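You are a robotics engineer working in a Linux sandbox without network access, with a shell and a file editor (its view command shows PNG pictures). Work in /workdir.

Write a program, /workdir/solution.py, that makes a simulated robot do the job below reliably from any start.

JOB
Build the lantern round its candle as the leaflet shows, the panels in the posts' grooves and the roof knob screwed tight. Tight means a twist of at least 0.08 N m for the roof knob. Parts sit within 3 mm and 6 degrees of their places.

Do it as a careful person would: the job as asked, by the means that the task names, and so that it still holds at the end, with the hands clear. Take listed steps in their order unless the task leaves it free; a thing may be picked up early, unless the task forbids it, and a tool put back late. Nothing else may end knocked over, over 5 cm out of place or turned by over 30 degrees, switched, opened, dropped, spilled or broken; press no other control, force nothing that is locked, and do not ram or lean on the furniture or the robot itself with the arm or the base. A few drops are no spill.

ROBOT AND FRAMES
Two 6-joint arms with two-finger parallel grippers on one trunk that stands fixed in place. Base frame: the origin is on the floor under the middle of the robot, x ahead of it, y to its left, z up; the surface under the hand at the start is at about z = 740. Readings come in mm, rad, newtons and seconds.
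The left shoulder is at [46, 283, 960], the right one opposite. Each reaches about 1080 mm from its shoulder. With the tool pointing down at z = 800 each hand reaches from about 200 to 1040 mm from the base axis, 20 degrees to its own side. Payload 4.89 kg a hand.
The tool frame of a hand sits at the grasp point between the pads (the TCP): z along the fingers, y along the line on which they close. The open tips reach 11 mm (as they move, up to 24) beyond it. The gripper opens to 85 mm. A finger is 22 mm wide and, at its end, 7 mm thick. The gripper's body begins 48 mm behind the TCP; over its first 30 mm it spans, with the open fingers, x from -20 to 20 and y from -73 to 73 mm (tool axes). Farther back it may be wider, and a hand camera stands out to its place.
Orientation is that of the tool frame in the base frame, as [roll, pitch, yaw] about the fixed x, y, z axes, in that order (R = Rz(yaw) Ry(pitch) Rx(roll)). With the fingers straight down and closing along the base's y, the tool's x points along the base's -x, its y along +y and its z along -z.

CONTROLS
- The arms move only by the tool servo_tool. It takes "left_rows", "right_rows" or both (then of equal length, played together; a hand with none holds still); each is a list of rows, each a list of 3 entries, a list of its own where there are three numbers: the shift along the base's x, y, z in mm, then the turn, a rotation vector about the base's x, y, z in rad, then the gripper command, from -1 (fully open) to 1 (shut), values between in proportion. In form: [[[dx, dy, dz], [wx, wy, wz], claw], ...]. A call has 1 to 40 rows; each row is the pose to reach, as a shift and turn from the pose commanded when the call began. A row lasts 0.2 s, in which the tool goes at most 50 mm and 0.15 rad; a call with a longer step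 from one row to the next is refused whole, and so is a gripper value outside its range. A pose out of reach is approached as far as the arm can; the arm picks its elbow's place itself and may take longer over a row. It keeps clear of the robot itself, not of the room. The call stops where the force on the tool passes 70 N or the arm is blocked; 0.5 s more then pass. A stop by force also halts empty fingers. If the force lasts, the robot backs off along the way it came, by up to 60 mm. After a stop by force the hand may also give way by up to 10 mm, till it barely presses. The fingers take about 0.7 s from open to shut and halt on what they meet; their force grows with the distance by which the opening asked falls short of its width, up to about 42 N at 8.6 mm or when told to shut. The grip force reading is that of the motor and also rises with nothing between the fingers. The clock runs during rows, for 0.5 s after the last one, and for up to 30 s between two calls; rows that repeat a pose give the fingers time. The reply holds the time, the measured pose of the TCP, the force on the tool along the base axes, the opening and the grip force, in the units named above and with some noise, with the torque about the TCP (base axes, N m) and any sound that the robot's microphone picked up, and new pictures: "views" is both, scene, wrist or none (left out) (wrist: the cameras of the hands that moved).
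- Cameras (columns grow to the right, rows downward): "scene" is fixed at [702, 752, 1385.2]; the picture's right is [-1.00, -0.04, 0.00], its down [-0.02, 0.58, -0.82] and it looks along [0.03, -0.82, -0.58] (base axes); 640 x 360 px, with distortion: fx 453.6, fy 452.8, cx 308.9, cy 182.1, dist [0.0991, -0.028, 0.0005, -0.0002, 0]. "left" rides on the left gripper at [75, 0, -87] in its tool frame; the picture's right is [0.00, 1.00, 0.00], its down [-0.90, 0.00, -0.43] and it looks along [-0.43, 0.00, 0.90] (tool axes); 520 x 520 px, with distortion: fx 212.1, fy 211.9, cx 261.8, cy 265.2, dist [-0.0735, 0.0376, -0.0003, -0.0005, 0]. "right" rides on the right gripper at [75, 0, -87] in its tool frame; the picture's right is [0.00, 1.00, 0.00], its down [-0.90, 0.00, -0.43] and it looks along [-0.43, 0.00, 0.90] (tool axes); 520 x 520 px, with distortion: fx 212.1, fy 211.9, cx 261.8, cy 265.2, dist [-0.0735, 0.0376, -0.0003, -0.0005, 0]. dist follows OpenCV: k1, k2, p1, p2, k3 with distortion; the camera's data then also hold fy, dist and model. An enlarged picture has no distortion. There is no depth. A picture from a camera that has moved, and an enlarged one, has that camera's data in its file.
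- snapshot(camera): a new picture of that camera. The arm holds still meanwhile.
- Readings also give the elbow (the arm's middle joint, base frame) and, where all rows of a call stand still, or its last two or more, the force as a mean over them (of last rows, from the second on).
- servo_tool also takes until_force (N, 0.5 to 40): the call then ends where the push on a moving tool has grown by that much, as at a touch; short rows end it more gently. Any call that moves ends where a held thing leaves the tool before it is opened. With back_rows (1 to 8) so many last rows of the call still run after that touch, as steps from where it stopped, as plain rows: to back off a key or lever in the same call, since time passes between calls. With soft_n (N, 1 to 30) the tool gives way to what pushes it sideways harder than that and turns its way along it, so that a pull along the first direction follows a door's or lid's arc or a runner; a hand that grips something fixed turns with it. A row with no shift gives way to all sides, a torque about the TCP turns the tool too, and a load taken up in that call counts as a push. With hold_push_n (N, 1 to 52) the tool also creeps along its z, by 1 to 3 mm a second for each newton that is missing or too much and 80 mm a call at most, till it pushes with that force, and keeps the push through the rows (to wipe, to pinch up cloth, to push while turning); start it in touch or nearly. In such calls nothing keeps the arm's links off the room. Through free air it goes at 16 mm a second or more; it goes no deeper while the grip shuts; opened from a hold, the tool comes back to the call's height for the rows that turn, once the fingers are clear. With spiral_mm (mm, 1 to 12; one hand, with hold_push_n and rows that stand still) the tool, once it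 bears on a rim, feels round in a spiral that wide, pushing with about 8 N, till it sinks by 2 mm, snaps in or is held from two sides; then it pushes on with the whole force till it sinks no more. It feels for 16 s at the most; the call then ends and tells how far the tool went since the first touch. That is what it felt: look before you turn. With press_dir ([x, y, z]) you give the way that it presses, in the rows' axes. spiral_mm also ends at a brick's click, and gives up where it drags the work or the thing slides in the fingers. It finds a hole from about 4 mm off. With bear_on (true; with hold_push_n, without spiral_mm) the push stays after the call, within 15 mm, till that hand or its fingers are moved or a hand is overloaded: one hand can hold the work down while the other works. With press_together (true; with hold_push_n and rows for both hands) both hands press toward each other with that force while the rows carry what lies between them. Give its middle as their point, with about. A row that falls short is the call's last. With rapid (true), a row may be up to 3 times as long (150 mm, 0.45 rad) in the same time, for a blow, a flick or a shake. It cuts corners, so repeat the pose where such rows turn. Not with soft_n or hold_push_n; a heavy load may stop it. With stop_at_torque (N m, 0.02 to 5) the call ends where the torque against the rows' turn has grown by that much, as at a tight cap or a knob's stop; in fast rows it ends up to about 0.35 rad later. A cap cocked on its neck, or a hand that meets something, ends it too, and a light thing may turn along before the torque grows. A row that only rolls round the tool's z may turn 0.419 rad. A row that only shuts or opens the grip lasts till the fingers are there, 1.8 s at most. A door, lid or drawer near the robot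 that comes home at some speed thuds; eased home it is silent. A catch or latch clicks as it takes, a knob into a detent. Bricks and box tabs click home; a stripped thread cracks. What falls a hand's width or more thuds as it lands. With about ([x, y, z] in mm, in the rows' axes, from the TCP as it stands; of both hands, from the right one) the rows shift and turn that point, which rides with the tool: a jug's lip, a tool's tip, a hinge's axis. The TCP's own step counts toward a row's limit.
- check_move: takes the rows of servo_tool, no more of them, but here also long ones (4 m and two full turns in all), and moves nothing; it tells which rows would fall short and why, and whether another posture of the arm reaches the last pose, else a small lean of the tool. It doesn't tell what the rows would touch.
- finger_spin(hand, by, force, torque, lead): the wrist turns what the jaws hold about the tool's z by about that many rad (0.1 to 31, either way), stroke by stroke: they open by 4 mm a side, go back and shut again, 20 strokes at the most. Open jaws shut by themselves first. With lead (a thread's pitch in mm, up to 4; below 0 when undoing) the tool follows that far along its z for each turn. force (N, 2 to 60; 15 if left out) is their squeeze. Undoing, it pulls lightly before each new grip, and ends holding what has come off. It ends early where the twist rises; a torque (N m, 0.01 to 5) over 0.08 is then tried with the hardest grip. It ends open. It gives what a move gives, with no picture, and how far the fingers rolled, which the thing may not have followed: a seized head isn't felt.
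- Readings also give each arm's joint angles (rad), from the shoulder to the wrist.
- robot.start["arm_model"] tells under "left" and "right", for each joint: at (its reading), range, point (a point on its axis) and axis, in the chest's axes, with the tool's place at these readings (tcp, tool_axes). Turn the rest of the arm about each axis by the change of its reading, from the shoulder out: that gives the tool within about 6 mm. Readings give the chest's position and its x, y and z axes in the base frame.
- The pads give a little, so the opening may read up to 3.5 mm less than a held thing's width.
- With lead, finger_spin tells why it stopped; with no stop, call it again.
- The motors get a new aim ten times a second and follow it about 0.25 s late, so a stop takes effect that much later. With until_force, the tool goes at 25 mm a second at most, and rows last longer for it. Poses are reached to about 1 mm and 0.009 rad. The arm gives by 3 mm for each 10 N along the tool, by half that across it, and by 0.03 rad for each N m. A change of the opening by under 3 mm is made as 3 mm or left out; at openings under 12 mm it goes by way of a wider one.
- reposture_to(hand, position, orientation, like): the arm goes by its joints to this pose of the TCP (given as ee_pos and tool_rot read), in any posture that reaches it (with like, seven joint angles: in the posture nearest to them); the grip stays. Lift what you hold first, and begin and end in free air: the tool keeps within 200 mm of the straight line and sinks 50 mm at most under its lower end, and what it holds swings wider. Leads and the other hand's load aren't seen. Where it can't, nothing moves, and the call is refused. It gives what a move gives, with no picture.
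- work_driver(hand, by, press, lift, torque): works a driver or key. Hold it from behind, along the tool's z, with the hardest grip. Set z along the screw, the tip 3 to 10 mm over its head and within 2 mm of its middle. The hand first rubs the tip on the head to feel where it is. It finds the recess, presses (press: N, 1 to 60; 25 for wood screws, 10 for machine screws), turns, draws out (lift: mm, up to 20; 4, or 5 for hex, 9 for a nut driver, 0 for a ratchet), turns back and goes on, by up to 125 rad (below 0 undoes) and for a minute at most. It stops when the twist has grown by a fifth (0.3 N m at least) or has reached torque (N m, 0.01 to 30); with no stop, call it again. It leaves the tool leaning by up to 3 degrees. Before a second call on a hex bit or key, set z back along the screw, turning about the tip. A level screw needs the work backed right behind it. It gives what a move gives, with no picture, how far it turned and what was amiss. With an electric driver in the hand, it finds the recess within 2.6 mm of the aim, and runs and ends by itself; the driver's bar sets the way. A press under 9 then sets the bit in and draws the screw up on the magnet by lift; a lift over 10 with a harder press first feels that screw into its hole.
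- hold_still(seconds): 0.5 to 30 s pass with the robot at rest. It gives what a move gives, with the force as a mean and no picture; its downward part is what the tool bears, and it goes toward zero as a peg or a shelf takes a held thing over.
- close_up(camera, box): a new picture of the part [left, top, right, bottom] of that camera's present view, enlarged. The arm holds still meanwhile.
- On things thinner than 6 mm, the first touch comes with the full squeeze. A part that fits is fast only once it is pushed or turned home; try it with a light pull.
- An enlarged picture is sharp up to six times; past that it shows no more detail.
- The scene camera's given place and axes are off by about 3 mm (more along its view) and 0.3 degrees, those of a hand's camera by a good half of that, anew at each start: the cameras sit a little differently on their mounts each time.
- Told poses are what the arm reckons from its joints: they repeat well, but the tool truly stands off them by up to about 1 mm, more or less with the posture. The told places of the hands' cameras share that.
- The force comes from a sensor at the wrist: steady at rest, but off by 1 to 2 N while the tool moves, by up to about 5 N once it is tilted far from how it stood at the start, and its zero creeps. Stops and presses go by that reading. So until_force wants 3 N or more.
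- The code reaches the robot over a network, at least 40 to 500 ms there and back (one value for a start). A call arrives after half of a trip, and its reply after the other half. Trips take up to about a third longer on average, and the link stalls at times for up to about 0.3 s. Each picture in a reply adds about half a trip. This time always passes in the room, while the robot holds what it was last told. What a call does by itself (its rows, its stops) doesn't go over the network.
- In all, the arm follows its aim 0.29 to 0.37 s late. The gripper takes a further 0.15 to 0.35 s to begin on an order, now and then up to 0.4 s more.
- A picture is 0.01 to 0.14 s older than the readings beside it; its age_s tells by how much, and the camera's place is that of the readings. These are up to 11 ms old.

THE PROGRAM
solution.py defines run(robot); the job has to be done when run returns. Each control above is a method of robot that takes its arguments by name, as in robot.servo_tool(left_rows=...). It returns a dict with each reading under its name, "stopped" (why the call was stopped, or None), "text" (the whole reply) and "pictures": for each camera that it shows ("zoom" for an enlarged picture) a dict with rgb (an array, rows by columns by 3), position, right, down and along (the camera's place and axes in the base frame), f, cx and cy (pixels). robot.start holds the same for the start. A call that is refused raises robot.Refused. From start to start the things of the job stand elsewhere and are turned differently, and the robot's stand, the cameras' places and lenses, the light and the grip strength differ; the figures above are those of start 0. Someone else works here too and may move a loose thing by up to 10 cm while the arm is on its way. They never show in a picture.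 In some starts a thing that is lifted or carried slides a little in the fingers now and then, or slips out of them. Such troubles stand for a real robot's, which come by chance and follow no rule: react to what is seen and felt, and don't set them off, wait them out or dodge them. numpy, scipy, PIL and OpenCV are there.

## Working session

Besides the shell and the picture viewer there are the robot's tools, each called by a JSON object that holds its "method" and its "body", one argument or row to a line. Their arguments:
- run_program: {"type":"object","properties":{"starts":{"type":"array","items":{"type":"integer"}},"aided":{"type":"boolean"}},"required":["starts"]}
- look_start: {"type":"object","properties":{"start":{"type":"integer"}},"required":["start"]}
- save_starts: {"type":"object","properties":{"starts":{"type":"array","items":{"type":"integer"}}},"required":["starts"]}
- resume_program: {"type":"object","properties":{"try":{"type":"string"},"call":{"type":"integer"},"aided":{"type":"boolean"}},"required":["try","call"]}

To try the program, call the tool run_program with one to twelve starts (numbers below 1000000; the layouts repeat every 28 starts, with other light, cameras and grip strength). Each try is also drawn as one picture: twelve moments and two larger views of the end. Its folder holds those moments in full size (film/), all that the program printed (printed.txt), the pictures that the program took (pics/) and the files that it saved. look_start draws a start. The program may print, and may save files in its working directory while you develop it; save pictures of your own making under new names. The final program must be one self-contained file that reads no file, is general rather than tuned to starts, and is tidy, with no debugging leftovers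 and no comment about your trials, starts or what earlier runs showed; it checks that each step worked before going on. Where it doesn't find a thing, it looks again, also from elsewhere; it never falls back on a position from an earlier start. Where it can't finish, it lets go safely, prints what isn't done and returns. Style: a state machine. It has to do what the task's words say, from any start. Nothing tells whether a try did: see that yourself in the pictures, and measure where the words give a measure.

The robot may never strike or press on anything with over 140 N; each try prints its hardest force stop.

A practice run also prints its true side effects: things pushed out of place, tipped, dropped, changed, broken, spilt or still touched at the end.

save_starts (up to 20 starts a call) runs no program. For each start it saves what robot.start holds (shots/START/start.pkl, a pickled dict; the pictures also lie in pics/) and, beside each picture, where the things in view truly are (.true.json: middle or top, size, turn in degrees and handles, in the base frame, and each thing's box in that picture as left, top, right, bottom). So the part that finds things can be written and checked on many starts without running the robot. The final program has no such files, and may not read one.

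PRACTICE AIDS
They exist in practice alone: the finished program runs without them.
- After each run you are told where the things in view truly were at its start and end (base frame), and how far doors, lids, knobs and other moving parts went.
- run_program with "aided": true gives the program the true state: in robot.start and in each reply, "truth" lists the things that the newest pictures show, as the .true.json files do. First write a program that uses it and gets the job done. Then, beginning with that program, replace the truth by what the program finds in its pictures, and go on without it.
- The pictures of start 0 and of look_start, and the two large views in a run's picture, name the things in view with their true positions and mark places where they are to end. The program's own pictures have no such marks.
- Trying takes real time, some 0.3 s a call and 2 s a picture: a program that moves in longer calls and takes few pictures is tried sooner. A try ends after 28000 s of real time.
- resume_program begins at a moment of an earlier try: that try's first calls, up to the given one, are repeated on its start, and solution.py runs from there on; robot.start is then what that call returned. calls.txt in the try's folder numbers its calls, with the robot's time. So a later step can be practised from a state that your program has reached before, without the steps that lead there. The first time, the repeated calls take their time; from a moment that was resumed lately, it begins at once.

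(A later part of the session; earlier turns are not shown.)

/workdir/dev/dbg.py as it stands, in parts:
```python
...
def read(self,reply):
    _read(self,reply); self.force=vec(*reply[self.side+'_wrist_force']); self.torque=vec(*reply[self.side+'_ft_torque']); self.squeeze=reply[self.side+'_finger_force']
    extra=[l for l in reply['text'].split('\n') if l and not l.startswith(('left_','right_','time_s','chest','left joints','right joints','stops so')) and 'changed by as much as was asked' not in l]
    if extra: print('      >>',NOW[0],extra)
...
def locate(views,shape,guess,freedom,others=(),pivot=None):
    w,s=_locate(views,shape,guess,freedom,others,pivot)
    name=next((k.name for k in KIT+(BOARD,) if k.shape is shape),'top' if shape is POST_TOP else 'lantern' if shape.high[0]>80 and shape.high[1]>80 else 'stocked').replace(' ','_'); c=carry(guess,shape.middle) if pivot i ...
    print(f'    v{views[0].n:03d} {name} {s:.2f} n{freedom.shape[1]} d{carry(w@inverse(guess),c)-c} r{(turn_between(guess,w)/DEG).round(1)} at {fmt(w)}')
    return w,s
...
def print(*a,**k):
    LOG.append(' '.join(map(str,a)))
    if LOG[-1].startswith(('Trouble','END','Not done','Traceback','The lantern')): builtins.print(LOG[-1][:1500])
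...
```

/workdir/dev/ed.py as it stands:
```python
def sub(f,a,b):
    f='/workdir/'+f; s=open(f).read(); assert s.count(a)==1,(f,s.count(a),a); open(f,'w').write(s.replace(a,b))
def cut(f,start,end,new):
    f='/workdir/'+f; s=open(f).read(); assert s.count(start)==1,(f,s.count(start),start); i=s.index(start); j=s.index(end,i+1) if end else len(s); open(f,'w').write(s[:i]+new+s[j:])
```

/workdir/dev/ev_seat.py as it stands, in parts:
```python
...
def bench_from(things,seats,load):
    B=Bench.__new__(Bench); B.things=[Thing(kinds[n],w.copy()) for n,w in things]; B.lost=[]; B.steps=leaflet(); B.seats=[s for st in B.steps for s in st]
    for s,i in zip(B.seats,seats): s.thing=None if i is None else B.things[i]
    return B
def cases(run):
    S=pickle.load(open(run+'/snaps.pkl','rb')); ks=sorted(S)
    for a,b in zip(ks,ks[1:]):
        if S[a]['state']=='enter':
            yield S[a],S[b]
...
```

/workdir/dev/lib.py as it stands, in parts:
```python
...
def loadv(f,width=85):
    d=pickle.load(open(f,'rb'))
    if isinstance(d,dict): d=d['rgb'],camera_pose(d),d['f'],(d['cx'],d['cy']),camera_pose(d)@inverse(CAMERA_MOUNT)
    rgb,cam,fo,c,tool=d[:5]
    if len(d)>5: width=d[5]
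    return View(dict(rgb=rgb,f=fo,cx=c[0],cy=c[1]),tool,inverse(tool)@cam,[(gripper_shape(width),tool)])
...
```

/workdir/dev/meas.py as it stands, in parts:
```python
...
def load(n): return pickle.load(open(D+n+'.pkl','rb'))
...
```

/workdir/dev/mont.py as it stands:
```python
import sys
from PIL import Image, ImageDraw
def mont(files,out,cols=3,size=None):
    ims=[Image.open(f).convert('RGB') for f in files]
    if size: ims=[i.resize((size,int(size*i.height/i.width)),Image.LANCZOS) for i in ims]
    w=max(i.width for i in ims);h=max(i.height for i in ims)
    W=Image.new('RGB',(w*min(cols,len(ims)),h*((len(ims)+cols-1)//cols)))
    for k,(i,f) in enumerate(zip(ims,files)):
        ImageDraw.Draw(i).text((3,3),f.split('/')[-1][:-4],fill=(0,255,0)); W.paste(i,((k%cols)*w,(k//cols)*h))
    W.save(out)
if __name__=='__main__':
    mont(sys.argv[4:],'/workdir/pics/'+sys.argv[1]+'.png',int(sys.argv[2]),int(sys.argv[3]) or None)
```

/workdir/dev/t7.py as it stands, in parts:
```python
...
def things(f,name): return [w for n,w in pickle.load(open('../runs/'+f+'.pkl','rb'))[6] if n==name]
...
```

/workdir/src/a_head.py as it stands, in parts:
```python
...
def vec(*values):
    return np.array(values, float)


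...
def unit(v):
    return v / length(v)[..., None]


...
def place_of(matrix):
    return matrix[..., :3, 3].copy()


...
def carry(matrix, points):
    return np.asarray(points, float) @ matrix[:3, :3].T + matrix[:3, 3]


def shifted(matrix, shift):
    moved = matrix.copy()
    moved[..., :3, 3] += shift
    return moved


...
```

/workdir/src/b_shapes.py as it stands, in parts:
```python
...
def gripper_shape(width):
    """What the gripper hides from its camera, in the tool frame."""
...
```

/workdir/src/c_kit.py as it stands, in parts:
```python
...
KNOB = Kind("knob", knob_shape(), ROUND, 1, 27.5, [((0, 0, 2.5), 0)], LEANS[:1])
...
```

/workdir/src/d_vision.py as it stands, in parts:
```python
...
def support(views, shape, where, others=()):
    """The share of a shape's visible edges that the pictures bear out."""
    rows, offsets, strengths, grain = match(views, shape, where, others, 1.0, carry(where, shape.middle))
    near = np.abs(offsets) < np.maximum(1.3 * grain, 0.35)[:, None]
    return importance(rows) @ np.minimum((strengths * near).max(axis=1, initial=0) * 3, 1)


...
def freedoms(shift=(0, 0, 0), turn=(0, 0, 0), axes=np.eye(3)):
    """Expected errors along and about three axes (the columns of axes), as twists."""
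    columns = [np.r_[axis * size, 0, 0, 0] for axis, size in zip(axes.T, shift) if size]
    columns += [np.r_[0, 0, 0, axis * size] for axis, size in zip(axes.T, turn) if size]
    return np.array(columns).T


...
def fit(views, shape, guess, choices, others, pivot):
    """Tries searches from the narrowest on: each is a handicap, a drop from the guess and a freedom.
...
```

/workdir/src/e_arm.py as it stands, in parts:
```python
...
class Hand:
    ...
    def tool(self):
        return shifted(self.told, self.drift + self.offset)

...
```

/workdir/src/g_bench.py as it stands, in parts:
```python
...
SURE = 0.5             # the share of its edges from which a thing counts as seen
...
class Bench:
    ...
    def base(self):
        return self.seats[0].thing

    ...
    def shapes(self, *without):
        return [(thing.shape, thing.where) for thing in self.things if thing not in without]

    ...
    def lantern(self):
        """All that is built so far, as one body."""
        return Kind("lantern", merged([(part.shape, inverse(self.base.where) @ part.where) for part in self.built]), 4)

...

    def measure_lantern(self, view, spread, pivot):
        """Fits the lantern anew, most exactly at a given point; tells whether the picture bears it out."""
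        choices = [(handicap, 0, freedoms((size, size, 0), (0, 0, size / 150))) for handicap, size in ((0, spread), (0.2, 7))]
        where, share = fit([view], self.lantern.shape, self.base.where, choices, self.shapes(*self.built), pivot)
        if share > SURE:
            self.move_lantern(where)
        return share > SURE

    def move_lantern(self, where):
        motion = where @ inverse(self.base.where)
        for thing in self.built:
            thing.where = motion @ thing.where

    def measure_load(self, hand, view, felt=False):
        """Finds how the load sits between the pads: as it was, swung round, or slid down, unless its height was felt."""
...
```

```bash
cd /workdir; python3 - <<'EOF'
exec(open('dev/ed.py').read())
cut('src/g_bench.py','    def measure_lantern(','    def move_lantern(','''    def measure_lantern(self, view, spread, pivot):
        """Fits the lantern anew, most exactly at a given point; tells whether the picture bears it out.

        Where it fits far better higher or lower, that is the arm's error, and is taken out along the line of sight.
        """
        searches = [(0.0, spread, 0.0), (0.07, spread, 0.6)] + [(0.2, 7.0, 0.0)] * (spread > 1)
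        choices = [(handicap, 0, freedoms((size, size, rise), (0, 0, size / 150))) for handicap, size, rise in searches]
        where, share = fit([view], self.lantern.shape, self.base.where, choices, self.shapes(*self.built), pivot)
        sight = pivot - place_of(view.camera)
        if share > SURE:
            self.move_lantern(shifted(where, sight * (self.base.where - where)[2, 3] / sight[2]))
        return share > SURE

''')
EOF
awk '/==== panel/{n++} n>=4' runs/023_start89/log.txt | grep -v TRUE | sed -n 1,135p | cut -c1-165
```

```text
==================== panel left [769.2 399.8 866.2] yaw 90 lean 0 -> [715.8  35.1 892.2] yaw -90 lean 0
[445 t771 r1285] view_seat
    v144 lantern 0.83 n3 d[0.14 0.33 0.  ] r[0.  0.  0.2] at [774.3   35.51 749.  ] y0.1 t[0. 0.]
    v144 post 0.99 n3 d[ 0.24 -0.19  0.  ] r[ 0.  0. -0.] at [715.94  93.41 761.  ] y-90.1 t[0. 0.]
    v144 post 0.91 n3 d[-0.02 -0.12  0.  ] r[0.  0.  0.1] at [716.21 -22.91 761.  ] y0.5 t[0. 0.]
[448 t776 r1295] sight
    v145 panel 0.99 n3 d[-0.38 -0.    0.  ] r[0.  0.  0.1] at [768.79 399.75 753.  ] y89.9 t[0. 0.]
[451 t784 r1306] pick
    v147 panel 0.87 n3 d[ 0.11 -0.01  0.  ] r[0. 0. 0.] at [768.89 399.75 753.  ] y90.0 t[0. 0.]
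    v148 panel 0.90 n3 d[-0.06  0.29  0.  ] r[ 0. -0. -0.] at [769.28 399.95 780.75] y89.6 t[-0.3 -0. ]
    v148 panel 0.90 n3 d[-0.06  0.28  0.  ] r[ 0. -0. -0.] at [769.28 399.95 780.75] y89.6 t[-0.3 -0. ]
    v148 panel 0.93 n4 d[ 0.05 -0.73 11.79] r[-1.2  0.  -0. ] at [769.37 396.81 782.17] y89.6 t[-0.3  1.2]
[459 t796 r1322] bring
    v149 panel 0.87 n3 d[-0.1  -0.14 -0.  ] r[0.1 0.  0. ] at [716.22  35.72 941.2 ] y-90.0 t[-0.3 -0.3]
    v149 panel 0.87 n3 d[-0.1  -0.15 -0.  ] r[ 0.1  0.  -0. ] at [716.22  35.74 941.2 ] y-90.0 t[-0.3 -0.4]
    v149 panel 0.87 n4 d[-0.1  -0.14 10.44] r[0.1 0.  0. ] at [716.22  35.76 941.24] y-90.0 t[-0.3 -0.4]
    v149 panel 0.87 n4 d[-0.1  -0.16 10.44] r[ 0.1  0.  -0. ] at [716.22  35.76 941.24] y-90.0 t[-0.3 -0.4]
    v149 lantern 0.87 n3 d[-0.05 -0.15  0.  ] r[ 0.  0. -0.] at [774.25  35.31 749.  ] y0.1 t[0. 0.]
[462 t807 r1344] sound
      feel 34.8 free rel [ 58.2    0.13 127.19] y0.2 t[-0.2  0. ] F[-0.5 -0.2  1.1] T[ 0.02 -0.07  0.03]
      feel 22.0 STOP rel [ 58.3    0.12 121.99] y0.2 t[-0.2  0. ] F[-0.2 -0.1  1.3] T[ 0.   -0.01  0.02]
    v150 panel 0.82 n3 d[-0.05  1.2   0.  ] r[-0.4 -0.  -0. ] at [716.25 -22.87 909.81] y-89.9 t[-0.1  0.6]
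    v150 panel 0.83 n3 d[-0.05  1.18  0.  ] r[-0.4 -0.   0. ] at [716.25 -22.94 909.81] y-89.9 t[-0.1  0.7]
    v150 panel 0.82 n3 d[-0.05  1.21  0.  ] r[-0.4 -0.   0. ] at [716.25 -22.91 909.81] y-89.9 t[-0.1  0.7]
    v150 panel 0.82 n3 d[-0.05  1.23  0.  ] r[-0.4 -0.   0. ] at [716.25 -22.91 909.81] y-89.9 t[-0.1  0.7]
[467 t818 r1360] enter
      feel 2.4 free rel [ -0.32   0.52 130.72] y-0.3 t[ 4.6 -0.1] F[-0.4 -2.1  3.4] T[-0.05 -0.03 -0.05]
      feel 1.6 free rel [  0.1    0.94 130.6 ] y-0.3 t[ 4.5 -0.2] F[-0.3 -1.6  6. ] T[-0.09 -0.03 -0.04]
    v151 panel 0.73 n3 d[-0.03 -0.03  0.  ] r[-0.1  0.   0. ] at [716.95  34.77 909.41] y-90.3 t[-0.3 -4.4]
    v151 panel 0.72 n3 d[-0.06  0.35  0.  ] r[ 0.7 -0.  -0. ] at [716.92  36.68 909.55] y-90.3 t[-0.3 -5.3]
    v151 panel 0.72 n3 d[-0.06  0.36  0.  ] r[ 0.7 -0.  -0. ] at [716.92  36.68 909.55] y-90.3 t[-0.3 -5.2]
    v151 panel 0.72 n3 d[-0.06  0.36  0.  ] r[ 0.7 -0.  -0. ] at [716.92  36.69 909.55] y-90.3 t[-0.3 -5.2]
    v151 lantern 0.62 n3 d[0.08 1.36 0.  ] r[0.  0.  0.2] at [774.33  36.91 749.  ] y0.3 t[0. 0.]
    v151 lantern 0.62 n3 d[0.08 1.37 0.  ] r[0.  0.  0.2] at [774.33  36.91 749.  ] y0.3 t[0. 0.]
      feel 1.5 free rel [  0.11   0.12 129.4 ] y-0.1 t[ 4.4 -0.1] F[-0.3 -1.1  6.5] T[-0.18 -0.05 -0.01]
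      feel 0.1 free rel [  0.11   0.12 129.4 ] y-0.1 t[ 4.4 -0.1] F[-0.3 -1.   6.5] T[-0.18 -0.06  0.  ]
      feel 9.5 STOP rel [ -0.81   0.13 125.21] y-0.1 t[ 4.5 -0.1] F[-0.2 -1.2  0.5] T[ 0.14 -0.04 -0.02]
    v152 panel 0.67 n3 d[ 0.05 -1.71  0.  ] r[-0.6 -0.   0. ] at [716.08  34.86 908.78] y-89.8 t[ 0.1 -4.3]
    v152 panel 0.76 n3 d[-0.01 -0.74  0.  ] r[-6. -0. -0.] at [716.05  26.31 908.43] y-89.8 t[0.1 1.1]
    v152 panel 0.73 n3 d[0.1  0.35 0.  ] r[-3.1 -0.  -0. ] at [716.15  32.49 908.51] y-89.8 t[ 0.1 -1.8]
    v152 panel 0.76 n3 d[-0.01 -0.76  0.  ] r[-6. -0. -0.] at [716.05  26.29 908.43] y-89.8 t[0.1 1.1]
    v152 lantern 0.83 n3 d[ 0.08 -1.43  0.  ] r[ 0.   0.  -0.1] at [774.41  35.34 749.  ] y0.2 t[0. 0.]
      feel 0.2 free rel [  0.11   0.29 129.39] y0.1 t[ 4.4 -0. ] F[-0.4 -0.5  0.2] T[ 0.05 -0.03 -0.04]
      feel 0.2 free rel [  0.01   0.29 129.49] y0.1 t[ 4.4 -0. ] F[-0.5 -0.3  0.1] T[ 0.01 -0.05 -0.04]
      feel 9.5 free rel [ -0.39   0.19 119.79] y0.1 t[ 4.4 -0. ] F[-0.6 -0.5  0.4] T[ 0.05 -0.07 -0.03]
    v153 panel 0.76 n3 d[ 0. -0.  0.] r[ 0.3  0.  -0. ] at [716.3   36.11 899.14] y-89.8 t[ 0.  -4.6]
    v153 panel 0.76 n3 d[-0.   -0.01 -0.  ] r[ 0.3  0.  -0. ] at [716.3   36.15 899.15] y-89.8 t[ 0.  -4.7]
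    v153 panel 0.76 n3 d[-0.   -0.01 -0.  ] r[0.3 0.  0. ] at [716.3   36.14 899.14] y-89.8 t[ 0.  -4.7]
    v153 panel 0.76 n3 d[-0.   -0.01 -0.  ] r[ 0.3  0.  -0. ] at [716.3   36.15 899.15] y-89.8 t[ 0.  -4.7]
    v153 lantern 0.80 n3 d[-0.06  0.14  0.  ] r[ 0.  0. -0.] at [774.35  35.45 749.  ] y0.2 t[0. 0.]
    v154 panel 0.79 n3 d[-0.01  0.2   0.  ] r[0.3 0.  0. ] at [716.1   35.71 900.3 ] y-89.8 t[ 0. -5.]
    v154 panel 0.79 n3 d[-0.01  0.19 -0.  ] r[0.4 0.  0. ] at [716.1   35.75 900.3 ] y-89.8 t[ 0. -5.]
    v154 panel 0.79 n3 d[-0.01  0.2  -0.  ] r[0.4 0.  0. ] at [716.1   35.75 900.3 ] y-89.8 t[ 0. -5.]
    v154 panel 0.82 n3 d[-0.05  4.45  0.  ] r[-2. -0.  0.] at [716.07  35.73 900.01] y-89.8 t[-0.  -2.6]
    v154 lantern 0.83 n3 d[ 0.2  -0.24  0.  ] r[0. 0. 0.] at [774.54  35.24 749.  ] y0.2 t[0. 0.]
      feel 0.0 free rel [ -0.12  -0.06 121.04] y0.1 t[ 4.6 -0.2] F[ 0.1 -0.6  1.3] T[ 0.04  0.01 -0.01]
      feel 0.1 free rel [ -0.12   0.04 121.04] y0.1 t[ 4.6 -0.2] F[ 0.  -0.5  1.3] T[ 0.02  0.01 -0.03]
      feel 9.5 free rel [ -0.21   0.24 111.84] y0.1 t[ 4.6 -0.2] F[-0.6 -0.2  0. ] T[ 0.02 -0.08 -0.02]
    v155 panel 0.78 n3 d[ 0.01 -0.29  0.  ] r[-0.5 -0.   0. ] at [716.41  33.82 890.5 ] y-89.8 t[-0.2 -4. ]
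    v155 panel 0.78 n3 d[ 0.01 -0.27 -0.  ] r[-0.6 -0.   0. ] at [716.41  33.76 890.49] y-89.8 t[-0.2 -4. ]
    v155 panel 0.78 n3 d[ 0.01 -0.28  0.  ] r[-0.6 -0.   0. ] at [716.41  33.76 890.49] y-89.8 t[-0.2 -4. ]
    v155 panel 0.78 n3 d[ 0.01 -0.28 -0.  ] r[-0.6 -0.   0. ] at [716.41  33.75 890.49] y-89.8 t[-0.2 -4. ]
    v155 lantern 0.79 n3 d[-0.23  0.09  0.  ] r[ 0.   0.  -0.1] at [774.32  35.27 749.  ] y0.1 t[0. 0.]
    v155 lantern 0.79 n3 d[-0.23  0.1   0.  ] r[ 0.   0.  -0.1] at [774.32  35.27 749.  ] y0.1 t[0. 0.]
[485 t845 r1428] lower
      feel 104.8 free rel [ 0.33 -0.57  6.75] y-0.0 t[-0.1  0.2] F[ 0.1 -0.6  0.3] T[0.07 0.   0.  ]
      feel 13.2 STOP rel [ 0.32 -0.27  3.15] y-0.0 t[-0.1  0.2] F[-0.6 -1.3  1.2] T[ 0.2  -0.09  0.01]
    v156 panel 0.71 n3 d[0.19 0.82 0.  ] r[-0. -0.  0.] at [715.86  35.53 782.24] y-89.9 t[0.1 0.2]
    v156 panel 0.87 n3 d[ 0.05 -0.9   0.  ] r[-4.7 -0.  -0. ] at [715.74  25.48 782.6 ] y-89.9 t[0.1 4.9]
    v156 panel 0.82 n3 d[ 0.1   0.35 -0.  ] r[0.5 0.  0. ] at [715.78  35.97 782.24] y-89.9 t[ 0.1 -0.3]
    v156 panel 0.81 n3 d[ 0.05 -1.48  0.  ] r[-4.1 -0.  -0. ] at [715.75  26.08 782.51] y-89.9 t[0.1 4.2]
    v156 lantern 0.74 n3 d[-0.41  0.52  0.  ] r[0. 0. 0.] at [773.91  35.8  749.  ] y0.1 t[0. 0.]
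    v156 lantern 0.74 n3 d[-0.41  0.52  0.  ] r[0. 0. 0.] at [773.91  35.8  749.  ] y0.1 t[0. 0.]
      feel 12.6 STOP rel [8.72 0.26 3.84] y-0.0 t[-4.8  0.2] F[-0.1 -0.8  1.4] T[ 0.11 -0.08 -0.01]
    v157 panel 0.76 n3 d[-0.   -0.89  0.  ] r[-0.1 -0.   0. ] at [716.4   25.28 782.61] y-89.9 t[0.1 5. ]
    v157 panel 0.80 n3 d[0.   1.34 0.  ] r[5.7 0.  0. ] at [716.38  37.9  782.15] y-89.9 t[ 0.1 -0.9]
    v157 panel 0.76 n3 d[-0.   -0.89 -0.  ] r[-0.2 -0.   0. ] at [716.4   25.22 782.61] y-89.9 t[0.1 5. ]
    v157 panel 0.89 n3 d[0.   2.68 0.  ] r[6.8 0.  0. ] at [716.38  41.11 782.18] y-89.9 t[ 0.1 -1.9]
    v157 lantern 0.66 n3 d[ 0.24 -0.26  0.  ] r[ 0.   0.  -0.1] at [774.14  35.48 749.  ] y0.1 t[0. 0.]
    v157 lantern 0.66 n3 d[ 0.24 -0.25  0.  ] r[ 0.   0.  -0.1] at [774.15  35.48 749.  ] y0.1 t[0. 0.]
      feel 13.2 STOP rel [-5.39 -0.44  3.12] y0.0 t[2.  0.2] F[-0.5 -0.2  1.1] T[ 0.06 -0.14  0.  ]
    v158 panel 0.70 n3 d[ 0.19 -0.26  0.  ] r[-0.3 -0.   0. ] at [715.82  39.89 782.25] y-89.9 t[ 0.1 -1.7]
    v158 panel 0.79 n3 d[ 0.09 -0.07  0.  ] r[ 1.6  0.  -0. ] at [715.71  43.41 782.47] y-89.9 t[ 0.1 -3.5]
    v158 panel 0.79 n3 d[ 0.09 -0.08  0.  ] r[ 1.5  0.  -0. ] at [715.71  43.25 782.46] y-89.9 t[ 0.1 -3.5]
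    v158 panel 0.87 n3 d[ 0.03 -3.63  0.  ] r[-6.9 -0.  -0. ] at [715.68  24.83 782.37] y-89.9 t[0.1 4.9]
    v158 lantern 0.75 n3 d[-0.2   0.05  0.  ] r[0.  0.  0.1] at [773.94  35.66 749.  ] y0.2 t[0. 0.]
    v158 lantern 0.75 n3 d[-0.2   0.04  0.  ] r[0.  0.  0.1] at [773.94  35.66 749.  ] y0.2 t[0. 0.]
      feel 15.3 STOP rel [9.52 0.47 3.38] y-0.1 t[-4.9  0.2] F[-0.6 -0.2  0.8] T[ 0.03 -0.11  0.01]
    v159 panel 0.74 n3 d[-0.01 -0.18  0.  ] r[-0.4 -0.   0. ] at [716.47  24.85 782.45] y-89.9 t[0.1 5.3]
    v159 panel 0.73 n3 d[-0.01 -0.16  0.  ] r[-0.5 -0.  -0. ] at [716.47  24.65 782.47] y-89.9 t[0.1 5.5]
    v159 panel 0.73 n3 d[-0.01 -0.17 -0.  ] r[-0.5 -0.   0. ] at [716.47  24.68 782.47] y-89.9 t[0.1 5.4]
    v159 panel 0.86 n3 d[-0.01  2.65  0.  ] r[6.9 0.  0. ] at [716.45  40.62 781.85] y-89.9 t[ 0.1 -2. ]
    v159 lantern 0.67 n3 d[0.26 0.21 0.  ] r[ 0.   0.  -0.2] at [774.2   35.62 749.  ] y-0.0 t[0. 0.]
    v159 lantern 0.68 n3 d[0.3  0.25 0.  ] r[ 0.   0.  -0.3] at [774.24  35.57 749.  ] y-0.1 t[0. 0.]
[500 t878 r1516] release
    v160 panel 0.85 n3 d[-0.44  0.51  0.  ] r[ 0.   0.  -0.1] at [715.5   36.05 779.  ] y-90.2 t[0. 0.]
    v160 panel 0.89 n6 d[-1.04 -0.89 -0.18] r[-0.8  0.2 -0.3] at [714.67  23.4  783.1 ] y-90.1 t[0.5 6.3]
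    v160 panel 0.89 n6 d[-1.04 -0.89 -0.18] r[-0.8  0.2 -0.3] at [714.67  23.4  783.1 ] y-90.1 t[0.5 6.3]
[503 t882 r1523] choose
==================== panel left [715.6  35.9 895.6] yaw -90 lean 6 -> [715.9  35.5 892.2] yaw -90 lean 0
[503 t882 r1523] view_seat
    v161 lantern 0.80 n3 d[ 0.14 -0.16  0.  ] r[0.  0.  0.2] at [774.34  35.7  749.  ] y0.2 t[0. 0.]
    v161 lantern 0.80 n3 d[ 0.14 -0.16  0.  ] r[0.  0.  0.2] at [774.34  35.7  749.  ] y0.2 t[0. 0.]
    v161 post 0.97 n3 d[ 0.15 -0.14  0.  ] r[ 0.  0. -0.] at [716.06  93.39 761.  ] y-90.1 t[0. 0.]
    v161 post 0.78 n3 d[-0.06 -0.07  0.  ] r[ 0.   0.  -1.6] at [716.26 -22.85 761.  ] y-1.0 t[0. 0.]
[506 t886 r1531] sight
    v162 panel 0.86 n6 d[-0.4   0.89 -0.09] r[0.8 0.6 0.1] at [713.69  25.06 782.95] y-90.0 t[1.  5.6]
    v164 knob 0.50 n2 d[-2.5   2.22  0.  ] r[0. 0. 0.] at [ 753.64 -375.92  749.  ] y0.0 t[0. 0.]
[510 t889 r1536] survey
    v166 knob 0.93 n2 d[ 0.12 -0.24  0.  ] r[0. 0. 0.] at [ 756.26 -378.38  749.  ] y0.0 t[0. 0.]
[514 t896 r1544] choose
==================== panel left [715.7  36.1 895.6] yaw -90 lean 6 -> [716.2  35.3 892.2] yaw -90 lean 0
[515 t900 r1547] view_seat
    v167 lantern 0.78 n3 d[-0.27 -0.18  0.  ] r[0.  0.  0.1] at [774.07  35.59 749.  ] y0.3 t[0. 0.]
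    v167 lantern 0.77 n3 d[-0.27 -0.18  0.  ] r[0.  0.  0.1] at [774.07  35.59 749.  ] y0.3 t[0. 0.]
    v167 post 0.96 n3 d[0.16 0.04 0.  ] r[ 0.   0.  -0.1] at [715.88  93.25 761.  ] y-90.1 t[0. 0.]
    v167 post 0.75 n3 d[ 0.04 -0.06  0.  ] r[ 0.   0.  -0.4] at [716.1 -23.1 761. ] y-1.4 t[0. 0.]
[517 t903 r1553] sight
    v168 panel 0.89 n6 d[0.91 1.26 0.44] r[ 1.1 -0.9  0.2] at [715.49  27.43 783.28] y-89.8 t[0.1 4.5]
    v170 knob 0.41 n2 d[-2.38  2.91  0.  ] r[0. 0. 0.] at [ 753.88 -375.47  749.  ] y0.0 t[0. 0.]
[521 t907 r1561] survey
    v172 knob 0.95 n2 d[0.13 0.   0.  ] r[0. 0. 0.] at [ 756.39 -378.37  749.  ] y0.0 t[0. 0.]
[525 t914 r1569] choose
==================== panel left [715.8  36.3 896.2] yaw -90 lean 4 -> [716.1  35.1 892.2] yaw -90 lean 0
[526 t917 r1571] view_seat
    v173 lantern 0.77 n3 d[0.03 0.09 0.  ] r[0. 0. 0.] at [774.1  35.7 749. ] y0.3 t[0. 0.]
    v173 lantern 0.77 n3 d[0.03 0.09 0.  ] r[0. 0. 0.] at [774.1  35.7 749. ] y0.3 t[0. 0.]
    v173 post 0.96 n3 d[ 0.06 -0.02  0.  ] r[ 0.   0.  -0.1] at [715.96  93.32 761.  ] y-90.1 t[0. 0.]
    v173 post 0.73 n3 d[ 0.05 -0.01  0.  ] r[0.  0.  0.2] at [716.2  -23.02 761.  ] y-1.1 t[0. 0.]
[528 t920 r1575] sight
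    v174 panel 0.93 n6 d[ 0.79  4.6  -0.94] r[ 4.7 -0.8 -0.2] at [717.07  36.77 782.17] y-90.1 t[-0.6 -0.3]
    v176 knob 0.40 n2 d[-2.09  2.25  0.  ] r[0. 0. 0.] at [ 754.3  -376.13  749.  ] y0.0 t[0. 0.]
[532 t924 r1581] survey
    v178 knob 0.95 n2 d[-0.14  0.14  0.  ] r[0. 0. 0.] at [ 756.25 -378.23  749.  ] y0.0 t[0. 0.]
[536 t931 r1590] choose
```

```bash
cd /workdir; awk '/==== panel/{n++} n>=4' runs/023_start89/log.txt | grep -n "TRUE panel\|^\[\|feel\|v1[789][0-9] panel" | sed -n 1,90p | cut -c1-165; python3 dev/mont.py m1 3 600 runs/023_start89/v{150,151,152,156,157,160}.jpg
```

```text
2:[445 t771 r1285] view_seat
6:[448 t776 r1295] sight
8:[451 t784 r1306] pick
13:        TRUE panel [770.0, 400.0, 838.0] yaw -90.0 tilt 0 | off [ 1.1  0.1 -0.2] 0.3 mine tilt 0.3
14:[459 t796 r1322] bring
20:        TRUE panel [717.0, 36.0, 999.0] yaw 90.0 tilt 0 | off [1.2 0.5 0.1] -0.1 mine tilt 0.5
21:[462 t807 r1344] sound
22:      feel 34.8 free rel [ 58.2    0.13 127.19] y0.2 t[-0.2  0. ] F[-0.5 -0.2  1.1] T[ 0.02 -0.07  0.03]
23:      feel 22.0 STOP rel [ 58.3    0.12 121.99] y0.2 t[-0.2  0. ] F[-0.2 -0.1  1.3] T[ 0.   -0.01  0.02]
28:        TRUE panel [717.0, -23.0, 963.0] yaw 90.0 tilt 0 | off [ 0.8 -0.7 -4.3] -0.2 mine tilt 0.6
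29:[467 t818 r1360] enter
30:      feel 2.4 free rel [ -0.32   0.52 130.72] y-0.3 t[ 4.6 -0.1] F[-0.4 -2.1  3.4] T[-0.05 -0.03 -0.05]
31:      feel 1.6 free rel [  0.1    0.94 130.6 ] y-0.3 t[ 4.5 -0.2] F[-0.3 -1.6  6. ] T[-0.09 -0.03 -0.04]
41:        TRUE panel [718.0, 30.0, 963.0] yaw 90.0 tilt 5 | off [ 1.3 -0.4 -3.8] 0.2 mine tilt 4.4
42:        TRUE panel [775.0, -21.0, 837.0] yaw 179.0 tilt 2 | off [0.7 0.9 0.5] -1.2 mine tilt 0.0
44:        TRUE panel [776.0, 94.0, 837.0] yaw -180.0 tilt 1 | off [ 1.6 -0.3  0.5] -0.1 mine tilt 0.0
46:      feel 1.5 free rel [  0.11   0.12 129.4 ] y-0.1 t[ 4.4 -0.1] F[-0.3 -1.1  6.5] T[-0.18 -0.05 -0.01]
47:      feel 0.1 free rel [  0.11   0.12 129.4 ] y-0.1 t[ 4.4 -0.1] F[-0.3 -1.   6.5] T[-0.18 -0.06  0.  ]
48:      feel 9.5 STOP rel [ -0.81   0.13 125.21] y-0.1 t[ 4.5 -0.1] F[-0.2 -1.2  0.5] T[ 0.14 -0.04 -0.02]
54:        TRUE panel [717.0, 27.0, 963.0] yaw 90.0 tilt 1 | off [ 0.8 -0.6 -3. ] -0.2 mine tilt 1.1
55:      feel 0.2 free rel [  0.11   0.29 129.39] y0.1 t[ 4.4 -0. ] F[-0.4 -0.5  0.2] T[ 0.05 -0.03 -0.04]
56:      feel 0.2 free rel [  0.01   0.29 129.49] y0.1 t[ 4.4 -0. ] F[-0.5 -0.3  0.1] T[ 0.01 -0.05 -0.04]
57:      feel 9.5 free rel [ -0.39   0.19 119.79] y0.1 t[ 4.4 -0. ] F[-0.6 -0.5  0.4] T[ 0.05 -0.07 -0.03]
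63:        TRUE panel [718.0, 31.0, 953.0] yaw 90.0 tilt 5 | off [ 1.7 -0.4 -3.3] -0.3 mine tilt 4.6
69:        TRUE panel [717.0, 30.0, 954.0] yaw 90.0 tilt 5 | off [ 1.2 -0.7 -3.4] -0.3 mine tilt 5.0
70:      feel 0.0 free rel [ -0.12  -0.06 121.04] y0.1 t[ 4.6 -0.2] F[ 0.1 -0.6  1.3] T[ 0.04  0.01 -0.01]
71:      feel 0.1 free rel [ -0.12   0.04 121.04] y0.1 t[ 4.6 -0.2] F[ 0.  -0.5  1.3] T[ 0.02  0.01 -0.03]
72:      feel 9.5 free rel [ -0.21   0.24 111.84] y0.1 t[ 4.6 -0.2] F[-0.6 -0.2  0. ] T[ 0.02 -0.08 -0.02]
79:        TRUE panel [718.0, 30.0, 945.0] yaw 90.0 tilt 4 | off [ 1.7  0.1 -3. ] -0.3 mine tilt 4.1
80:[485 t845 r1428] lower
81:      feel 104.8 free rel [ 0.33 -0.57  6.75] y-0.0 t[-0.1  0.2] F[ 0.1 -0.6  0.3] T[0.07 0.   0.  ]
82:      feel 13.2 STOP rel [ 0.32 -0.27  3.15] y-0.0 t[-0.1  0.2] F[-0.6 -1.3  1.2] T[ 0.2  -0.09  0.01]
90:        TRUE panel [717.0, 34.0, 837.0] yaw 90.0 tilt 0 | off [ 1.1  3.7 -2.8] -0.1 mine tilt 4.8
91:        TRUE panel [776.0, 93.0, 836.0] yaw -180.0 tilt 0 | off [ 1.8 -0.2 -0.5] 0.1 mine tilt 0.0
92:      feel 12.6 STOP rel [8.72 0.26 3.84] y-0.0 t[-4.8  0.2] F[-0.1 -0.8  1.4] T[ 0.11 -0.08 -0.01]
99:        TRUE panel [718.0, 36.0, 837.0] yaw 90.0 tilt 0 | off [ 1.8 -3.4 -2.8] -0.1 mine tilt 2.0
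100:      feel 13.2 STOP rel [-5.39 -0.44  3.12] y0.0 t[2.  0.2] F[-0.5 -0.2  1.1] T[ 0.06 -0.14  0.  ]
107:        TRUE panel [717.0, 35.0, 837.0] yaw 90.0 tilt 0 | off [ 1.3  5.2 -2.6] -0.1 mine tilt 4.9
108:      feel 15.3 STOP rel [9.52 0.47 3.38] y-0.1 t[-4.9  0.2] F[-0.6 -0.2  0.8] T[ 0.03 -0.11  0.01]
115:        TRUE panel [717.0, 36.0, 837.0] yaw 90.0 tilt 1 | off [ 0.5  5.8 -2.7] -0.1 mine tilt 5.3
117:[500 t878 r1516] release
121:        TRUE panel [717.0, 36.0, 836.0] yaw 90.0 tilt 0 | off [ 1.9  6.2 -4.2] 0.1 mine tilt 6.4
122:[503 t882 r1523] choose
124:[503 t882 r1523] view_seat
130:[506 t886 r1531] sight
132:        TRUE panel [717.0, 36.0, 836.0] yaw 90.0 tilt 0 | off [ 2.3  5.3 -4.2] 0.0 mine tilt 5.7
134:[510 t889 r1536] survey
136:[514 t896 r1544] choose
138:[515 t900 r1547] view_seat
143:[517 t903 r1553] sight
145:        TRUE panel [717.0, 36.0, 836.0] yaw 90.0 tilt 0 | off [ 1.4  4.1 -4.6] -0.2 mine tilt 4.5
147:[521 t907 r1561] survey
149:[525 t914 r1569] choose
151:[526 t917 r1571] view_seat
156:[528 t920 r1575] sight
157:    v174 panel 0.93 n6 d[ 0.79  4.6  -0.94] r[ 4.7 -0.8 -0.2] at [717.07  36.77 782.17] y-90.1 t[-0.6 -0.3]
158:        TRUE panel [717.0, 36.0, 836.0] yaw 90.0 tilt 0 | off [ 0.6 -0.5 -3.7] 0.1 mine tilt 0.7
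160:[532 t924 r1581] survey
162:[536 t931 r1590] choose
164:[537 t934 r1593] view_seat
169:[539 t938 r1600] sight
170:    v180 panel 0.75 n3 d[-0.14  0.6  -0.  ] r[-0.  -0.   0.2] at [716.93  37.37 782.17] y-89.9 t[-0.6 -0.3]
171:[542 t942 r1606] pick
172:    v182 panel 0.76 n3 d[-0.22 -0.46 -0.  ] r[ 0.   0.  -0.7] at [716.71  36.9  782.17] y-90.6 t[-0.6 -0.2]
173:    v183 panel 0.72 n3 d[-0.2   0.37  0.  ] r[ 0.3 -0.   0. ] at [716.62  37.67 916.13] y-90.7 t[-0.7 -0.5]
174:    v183 panel 0.75 n3 d[-0.2   0.36 -0.  ] r[ 0.4 -0.   0. ] at [716.62  37.71 916.13] y-90.7 t[-0.7 -0.6]
175:    v183 panel 0.77 n4 d[-0.16 -0.32  8.52] r[ 0.6 -0.  -0. ] at [716.67  37.33 914.26] y-90.7 t[-0.7 -0.8]
176:    v183 panel 0.77 n4 d[-0.13 -0.86  7.73] r[-1.5  0.   0. ] at [716.66  33.22 913.49] y-90.7 t[-0.7  1.3]
177:        TRUE panel [717.0, 35.0, 971.0] yaw 89.0 tilt 0 | off [ 1.1 -2.1 -2.5] -0.3 mine tilt 0.9
179:[550 t958 r1625] bring
180:    v184 panel 0.73 n3 d[-0.02 -0.93  0.  ] r[-0.6 -0.  -0. ] at [715.99  33.31 941.11] y-89.8 t[-0.1  0.5]
181:    v184 panel 0.79 n3 d[0.04 0.44 0.  ] r[2.1 0.  0. ] at [716.02  39.45 941.19] y-89.8 t[-0.  -2.2]
182:    v184 panel 0.94 n4 d[ 0.05 -1.55  7.42] r[-0.5 -0.  -0. ] at [716.05  32.92 938.12] y-89.8 t[-0.1  0.4]
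184:        TRUE panel [717.0, 34.0, 996.0] yaw 90.0 tilt 1 | off [1.1 0.5 0.3] -0.3 mine tilt 0.3
185:        TRUE panel [833.0, 36.0, 836.0] yaw 90.0 tilt 0 | off [ 1.1  1.  -0.5] 0.9 mine tilt 0.0
186:[552 t960 r1629] sound
187:      feel 34.9 free rel [ 57.66   0.01 127.23] y0.2 t[0.1 0.2] F[ 0.  -0.2  0.2] T[0.04 0.01 0.02]
188:      feel 22.0 STOP rel [ 57.86  -0.19 122.23] y0.2 t[0.1 0.2] F[ 0.1 -0.3  2.2] T[0.04 0.02 0.01]
189:    v185 panel 0.94 n3 d[0.12 0.28 0.  ] r[-0.2 -0.  -0. ] at [716.29 -22.74 909.97] y-89.8 t[0.2 0.1]
190:    v185 panel 0.94 n3 d[0.12 0.27 0.  ] r[-0.2 -0.  -0. ] at [716.29 -22.75 909.97] y-89.8 t[0.2 0.1]
191:    v185 panel 0.94 n3 d[0.12 0.28 0.  ] r[-0.2 -0.   0. ] at [716.29 -22.75 909.97] y-89.8 t[0.2 0.1]
192:        TRUE panel [718.0, -23.0, 968.0] yaw 90.0 tilt 0 | off [ 1.6 -0.4  0.5] -0.3 mine tilt 0.2
193:[557 t971 r1644] enter
194:      feel 2.2 free rel [ -0.85   0.07 128.9 ] y-0.3 t[ 4.7 -0.1] F[ 0.4 -0.9  0.4] T[0.09 0.06 0.  ]
195:    v186 panel 0.91 n3 d[-0.01 -0.07  0.  ] r[ 0.2 -0.   0. ] at [716.2   36.08 907.96] y-90.3 t[-0.2 -4.8]
196:    v186 panel 0.91 n3 d[-0.01 -0.08  0.  ] r[ 0.2 -0.   0. ] at [716.2   36.1  907.97] y-90.3 t[-0.2 -4.8]
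197:    v186 panel 0.91 n3 d[-0.01 -0.08  0.  ] r[ 0.2 -0.  -0. ] at [716.2   36.1  907.97] y-90.3 t[-0.2 -4.8]
200:        TRUE panel [717.0, 31.0, 965.0] yaw 90.0 tilt 5 | off [ 1.  -0.3 -0.1] 0.2 mine tilt 4.9
201:      feel 0.2 free rel [  0.68  -0.23 128.74] y-0.2 t[4.2 0.1] F[ 0.2 -0.8  0.6] T[0.07 0.02 0.01]
202:      feel 0.2 free rel [ -0.62   0.57 128.84] y-0.2 t[4.2 0.1] F[ 0.6 -0.5 -0.1] T[0.05 0.08 0.02]
```

View /workdir/pics/m1.png

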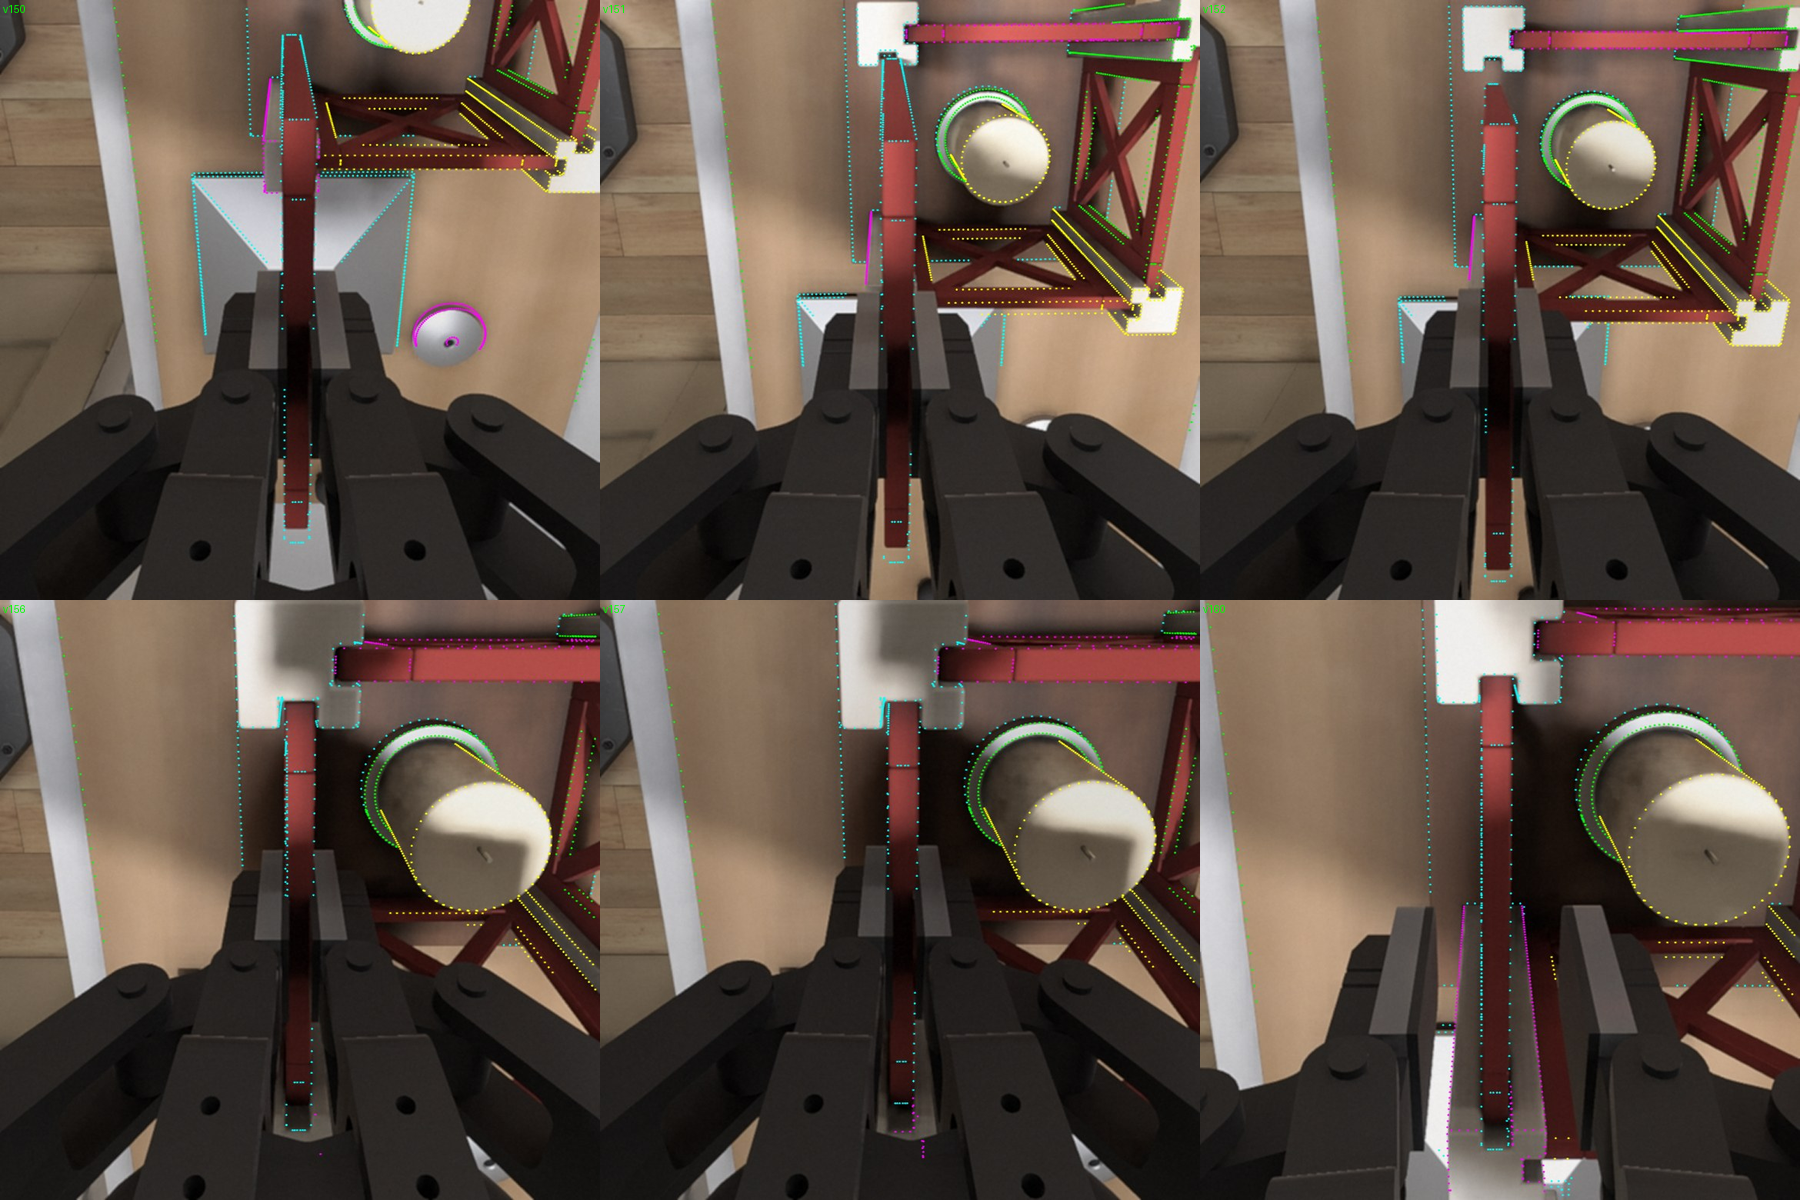

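```bash
cd /workdir; cat > dev/ev4.py <<'EOF'
exec(open('/workdir/dev/ev_seat.py').read().split("if __name__")[0])
res=[]
for run in sorted(sum([glob.glob('/workdir/runs/'+a) for a in sys.argv[2:]],[])):
    for a,b in cases(run):
        if a['things'][a['part']][0] not in('post','panel','knob'): continue
        for n in a['npic'],a['npic']+1:
            d=pickle.load(open(f'{run}/v{n:03d}.pkl','rb')); view=loadv(f'{run}/v{n:03d}.pkl'); view.blockers=[(gripper_shape(round(d[5])),view.tool)]
            B=bench_from(d[6],a['seats'],None); part=B.things[a['part']]; kind=part.kind
            across = unit(view.tool[:3, 1] * (1, 1, 0)); axes = np.c_[np.cross(across, Z), across, Z]; sway=float(kind is not KNOB); drop,slide=vec(.4,.3)*kind.grasp
            pv=carry(view.tool,12*Z); o=B.shapes(part)
            s0=support([view],kind.shape,part.where,o)
            w,s=locate([view],kind.shape,shifted(part.where,-drop*Z),freedoms((0.7 * sway, 0.3, slide), (0, 0.015 * sway, 0), axes),o,pv-drop*Z)
            res.append((run[-2:],n,kind.name,s0,s,(w-part.where)[2,3]))
pickle.dump(res,open(sys.argv[1],'wb'))
EOF
python3 dev/ev4.py /tmp/r1.pkl '022*' '023_start8[45]' & python3 dev/ev4.py /tmp/r2.pkl '023_start8[6-9]' '023_start9*'; wait
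python3 - <<'EOF'
import pickle,numpy as np
R=pickle.load(open('/tmp/r1.pkl','rb'))+pickle.load(open('/tmp/r2.pkl','rb'))
print(len(R))
for r in sorted(R,key=lambda r:r[3]-r[4])[:30]: print(r[:3],'%.2f %.2f gain %.2f dz %.1f'%(r[3],r[4],r[4]-r[3],r[5]))
EOF
```

```text
364
('92', 60, 'post') 0.60 0.93 gain 0.34 dz -0.0
('85', 61, 'post') 0.69 0.95 gain 0.26 dz 0.1
('89', 151, 'panel') 0.70 0.91 gain 0.21 dz -3.3
('65', 99, 'panel') 0.68 0.88 gain 0.20 dz -0.0
('56', 89, 'panel') 0.77 0.96 gain 0.19 dz 0.3
('88', 125, 'panel') 0.79 0.97 gain 0.18 dz 0.9
('78', 125, 'panel') 0.72 0.87 gain 0.15 dz 0.8
('83', 88, 'post') 0.81 0.95 gain 0.14 dz -0.1
('91', 95, 'panel') 0.80 0.93 gain 0.13 dz 0.2
('84', 124, 'panel') 0.74 0.87 gain 0.13 dz 0.9
('86', 208, 'knob') 0.81 0.92 gain 0.12 dz 0.0
('59', 99, 'panel') 0.81 0.93 gain 0.12 dz 0.3
('71', 90, 'panel') 0.82 0.94 gain 0.12 dz 0.0
('56', 61, 'post') 0.87 0.98 gain 0.11 dz 0.3
('88', 101, 'panel') 0.84 0.95 gain 0.11 dz 0.3
('88', 71, 'post') 0.79 0.90 gain 0.11 dz -0.1
('93', 63, 'post') 0.83 0.94 gain 0.11 dz 0.5
('87', 101, 'panel') 0.83 0.94 gain 0.11 dz 1.6
('87', 113, 'panel') 0.78 0.88 gain 0.11 dz 0.6
('84', 100, 'panel') 0.86 0.97 gain 0.11 dz 0.8
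('95', 113, 'panel') 0.85 0.95 gain 0.11 dz 1.3
('65', 135, 'panel') 0.83 0.93 gain 0.10 dz 0.4
('85', 112, 'panel') 0.83 0.94 gain 0.10 dz -0.0
('90', 96, 'panel') 0.84 0.94 gain 0.10 dz 1.1
('86', 133, 'panel') 0.87 0.97 gain 0.10 dz 0.9
('56', 72, 'post') 0.84 0.94 gain 0.10 dz -0.3
('90', 119, 'panel') 0.87 0.97 gain 0.10 dz 0.3
('65', 111, 'panel') 0.86 0.95 gain 0.09 dz 1.1
('93', 139, 'panel') 0.83 0.91 gain 0.09 dz 0.5
('80', 55, 'post') 0.88 0.96 gain 0.08 dz -0.0
```

```bash
cd /workdir; python3 - <<'EOF'
import pickle,numpy as np
R=pickle.load(open('/tmp/r1.pkl','rb'))+pickle.load(open('/tmp/r2.pkl','rb'))
for r in sorted(R,key=lambda r:r[5])[:28]: print(r[:3],'%.2f %.2f gain %.2f dz %.1f'%(r[3],r[4],r[4]-r[3],r[5]))
EOF
```

```text
('89', 150, 'panel') 0.77 0.79 gain 0.02 dz -4.1
('89', 151, 'panel') 0.70 0.91 gain 0.21 dz -3.3
('80', 117, 'panel') 0.86 0.86 gain 0.01 dz -2.0
('89', 97, 'post') 0.87 0.95 gain 0.08 dz -1.4
('78', 100, 'panel') 0.90 0.90 gain 0.00 dz -1.4
('86', 70, 'post') 0.90 0.95 gain 0.05 dz -1.3
('93', 82, 'post') 0.95 0.97 gain 0.02 dz -1.0
('88', 80, 'post') 0.91 0.94 gain 0.03 dz -0.9
('80', 84, 'post') 0.82 0.90 gain 0.08 dz -0.8
('95', 80, 'post') 0.87 0.91 gain 0.05 dz -0.8
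('80', 83, 'post') 0.87 0.92 gain 0.04 dz -0.7
('78', 70, 'post') 0.90 0.98 gain 0.08 dz -0.7
('73', 90, 'post') 0.97 0.96 gain -0.01 dz -0.7
('86', 69, 'post') 0.87 0.92 gain 0.05 dz -0.6
('86', 95, 'post') 0.96 0.95 gain -0.01 dz -0.6
('87', 79, 'post') 0.88 0.95 gain 0.06 dz -0.6
('78', 71, 'post') 0.93 0.95 gain 0.02 dz -0.6
('80', 105, 'panel') 0.86 0.90 gain 0.04 dz -0.5
('94', 52, 'post') 0.90 0.93 gain 0.03 dz -0.5
('88', 79, 'post') 0.91 0.91 gain 0.00 dz -0.5
('85', 79, 'post') 0.85 0.92 gain 0.07 dz -0.5
('56', 80, 'post') 0.95 0.97 gain 0.02 dz -0.5
('65', 81, 'post') 0.94 0.95 gain 0.01 dz -0.5
('93', 81, 'post') 0.96 0.93 gain -0.03 dz -0.5
('80', 64, 'post') 0.81 0.82 gain 0.01 dz -0.5
('83', 132, 'panel') 0.97 0.96 gain -0.01 dz -0.5
('65', 134, 'panel') 0.96 0.98 gain 0.03 dz -0.5
('86', 96, 'post') 0.96 0.96 gain 0.00 dz -0.5
```

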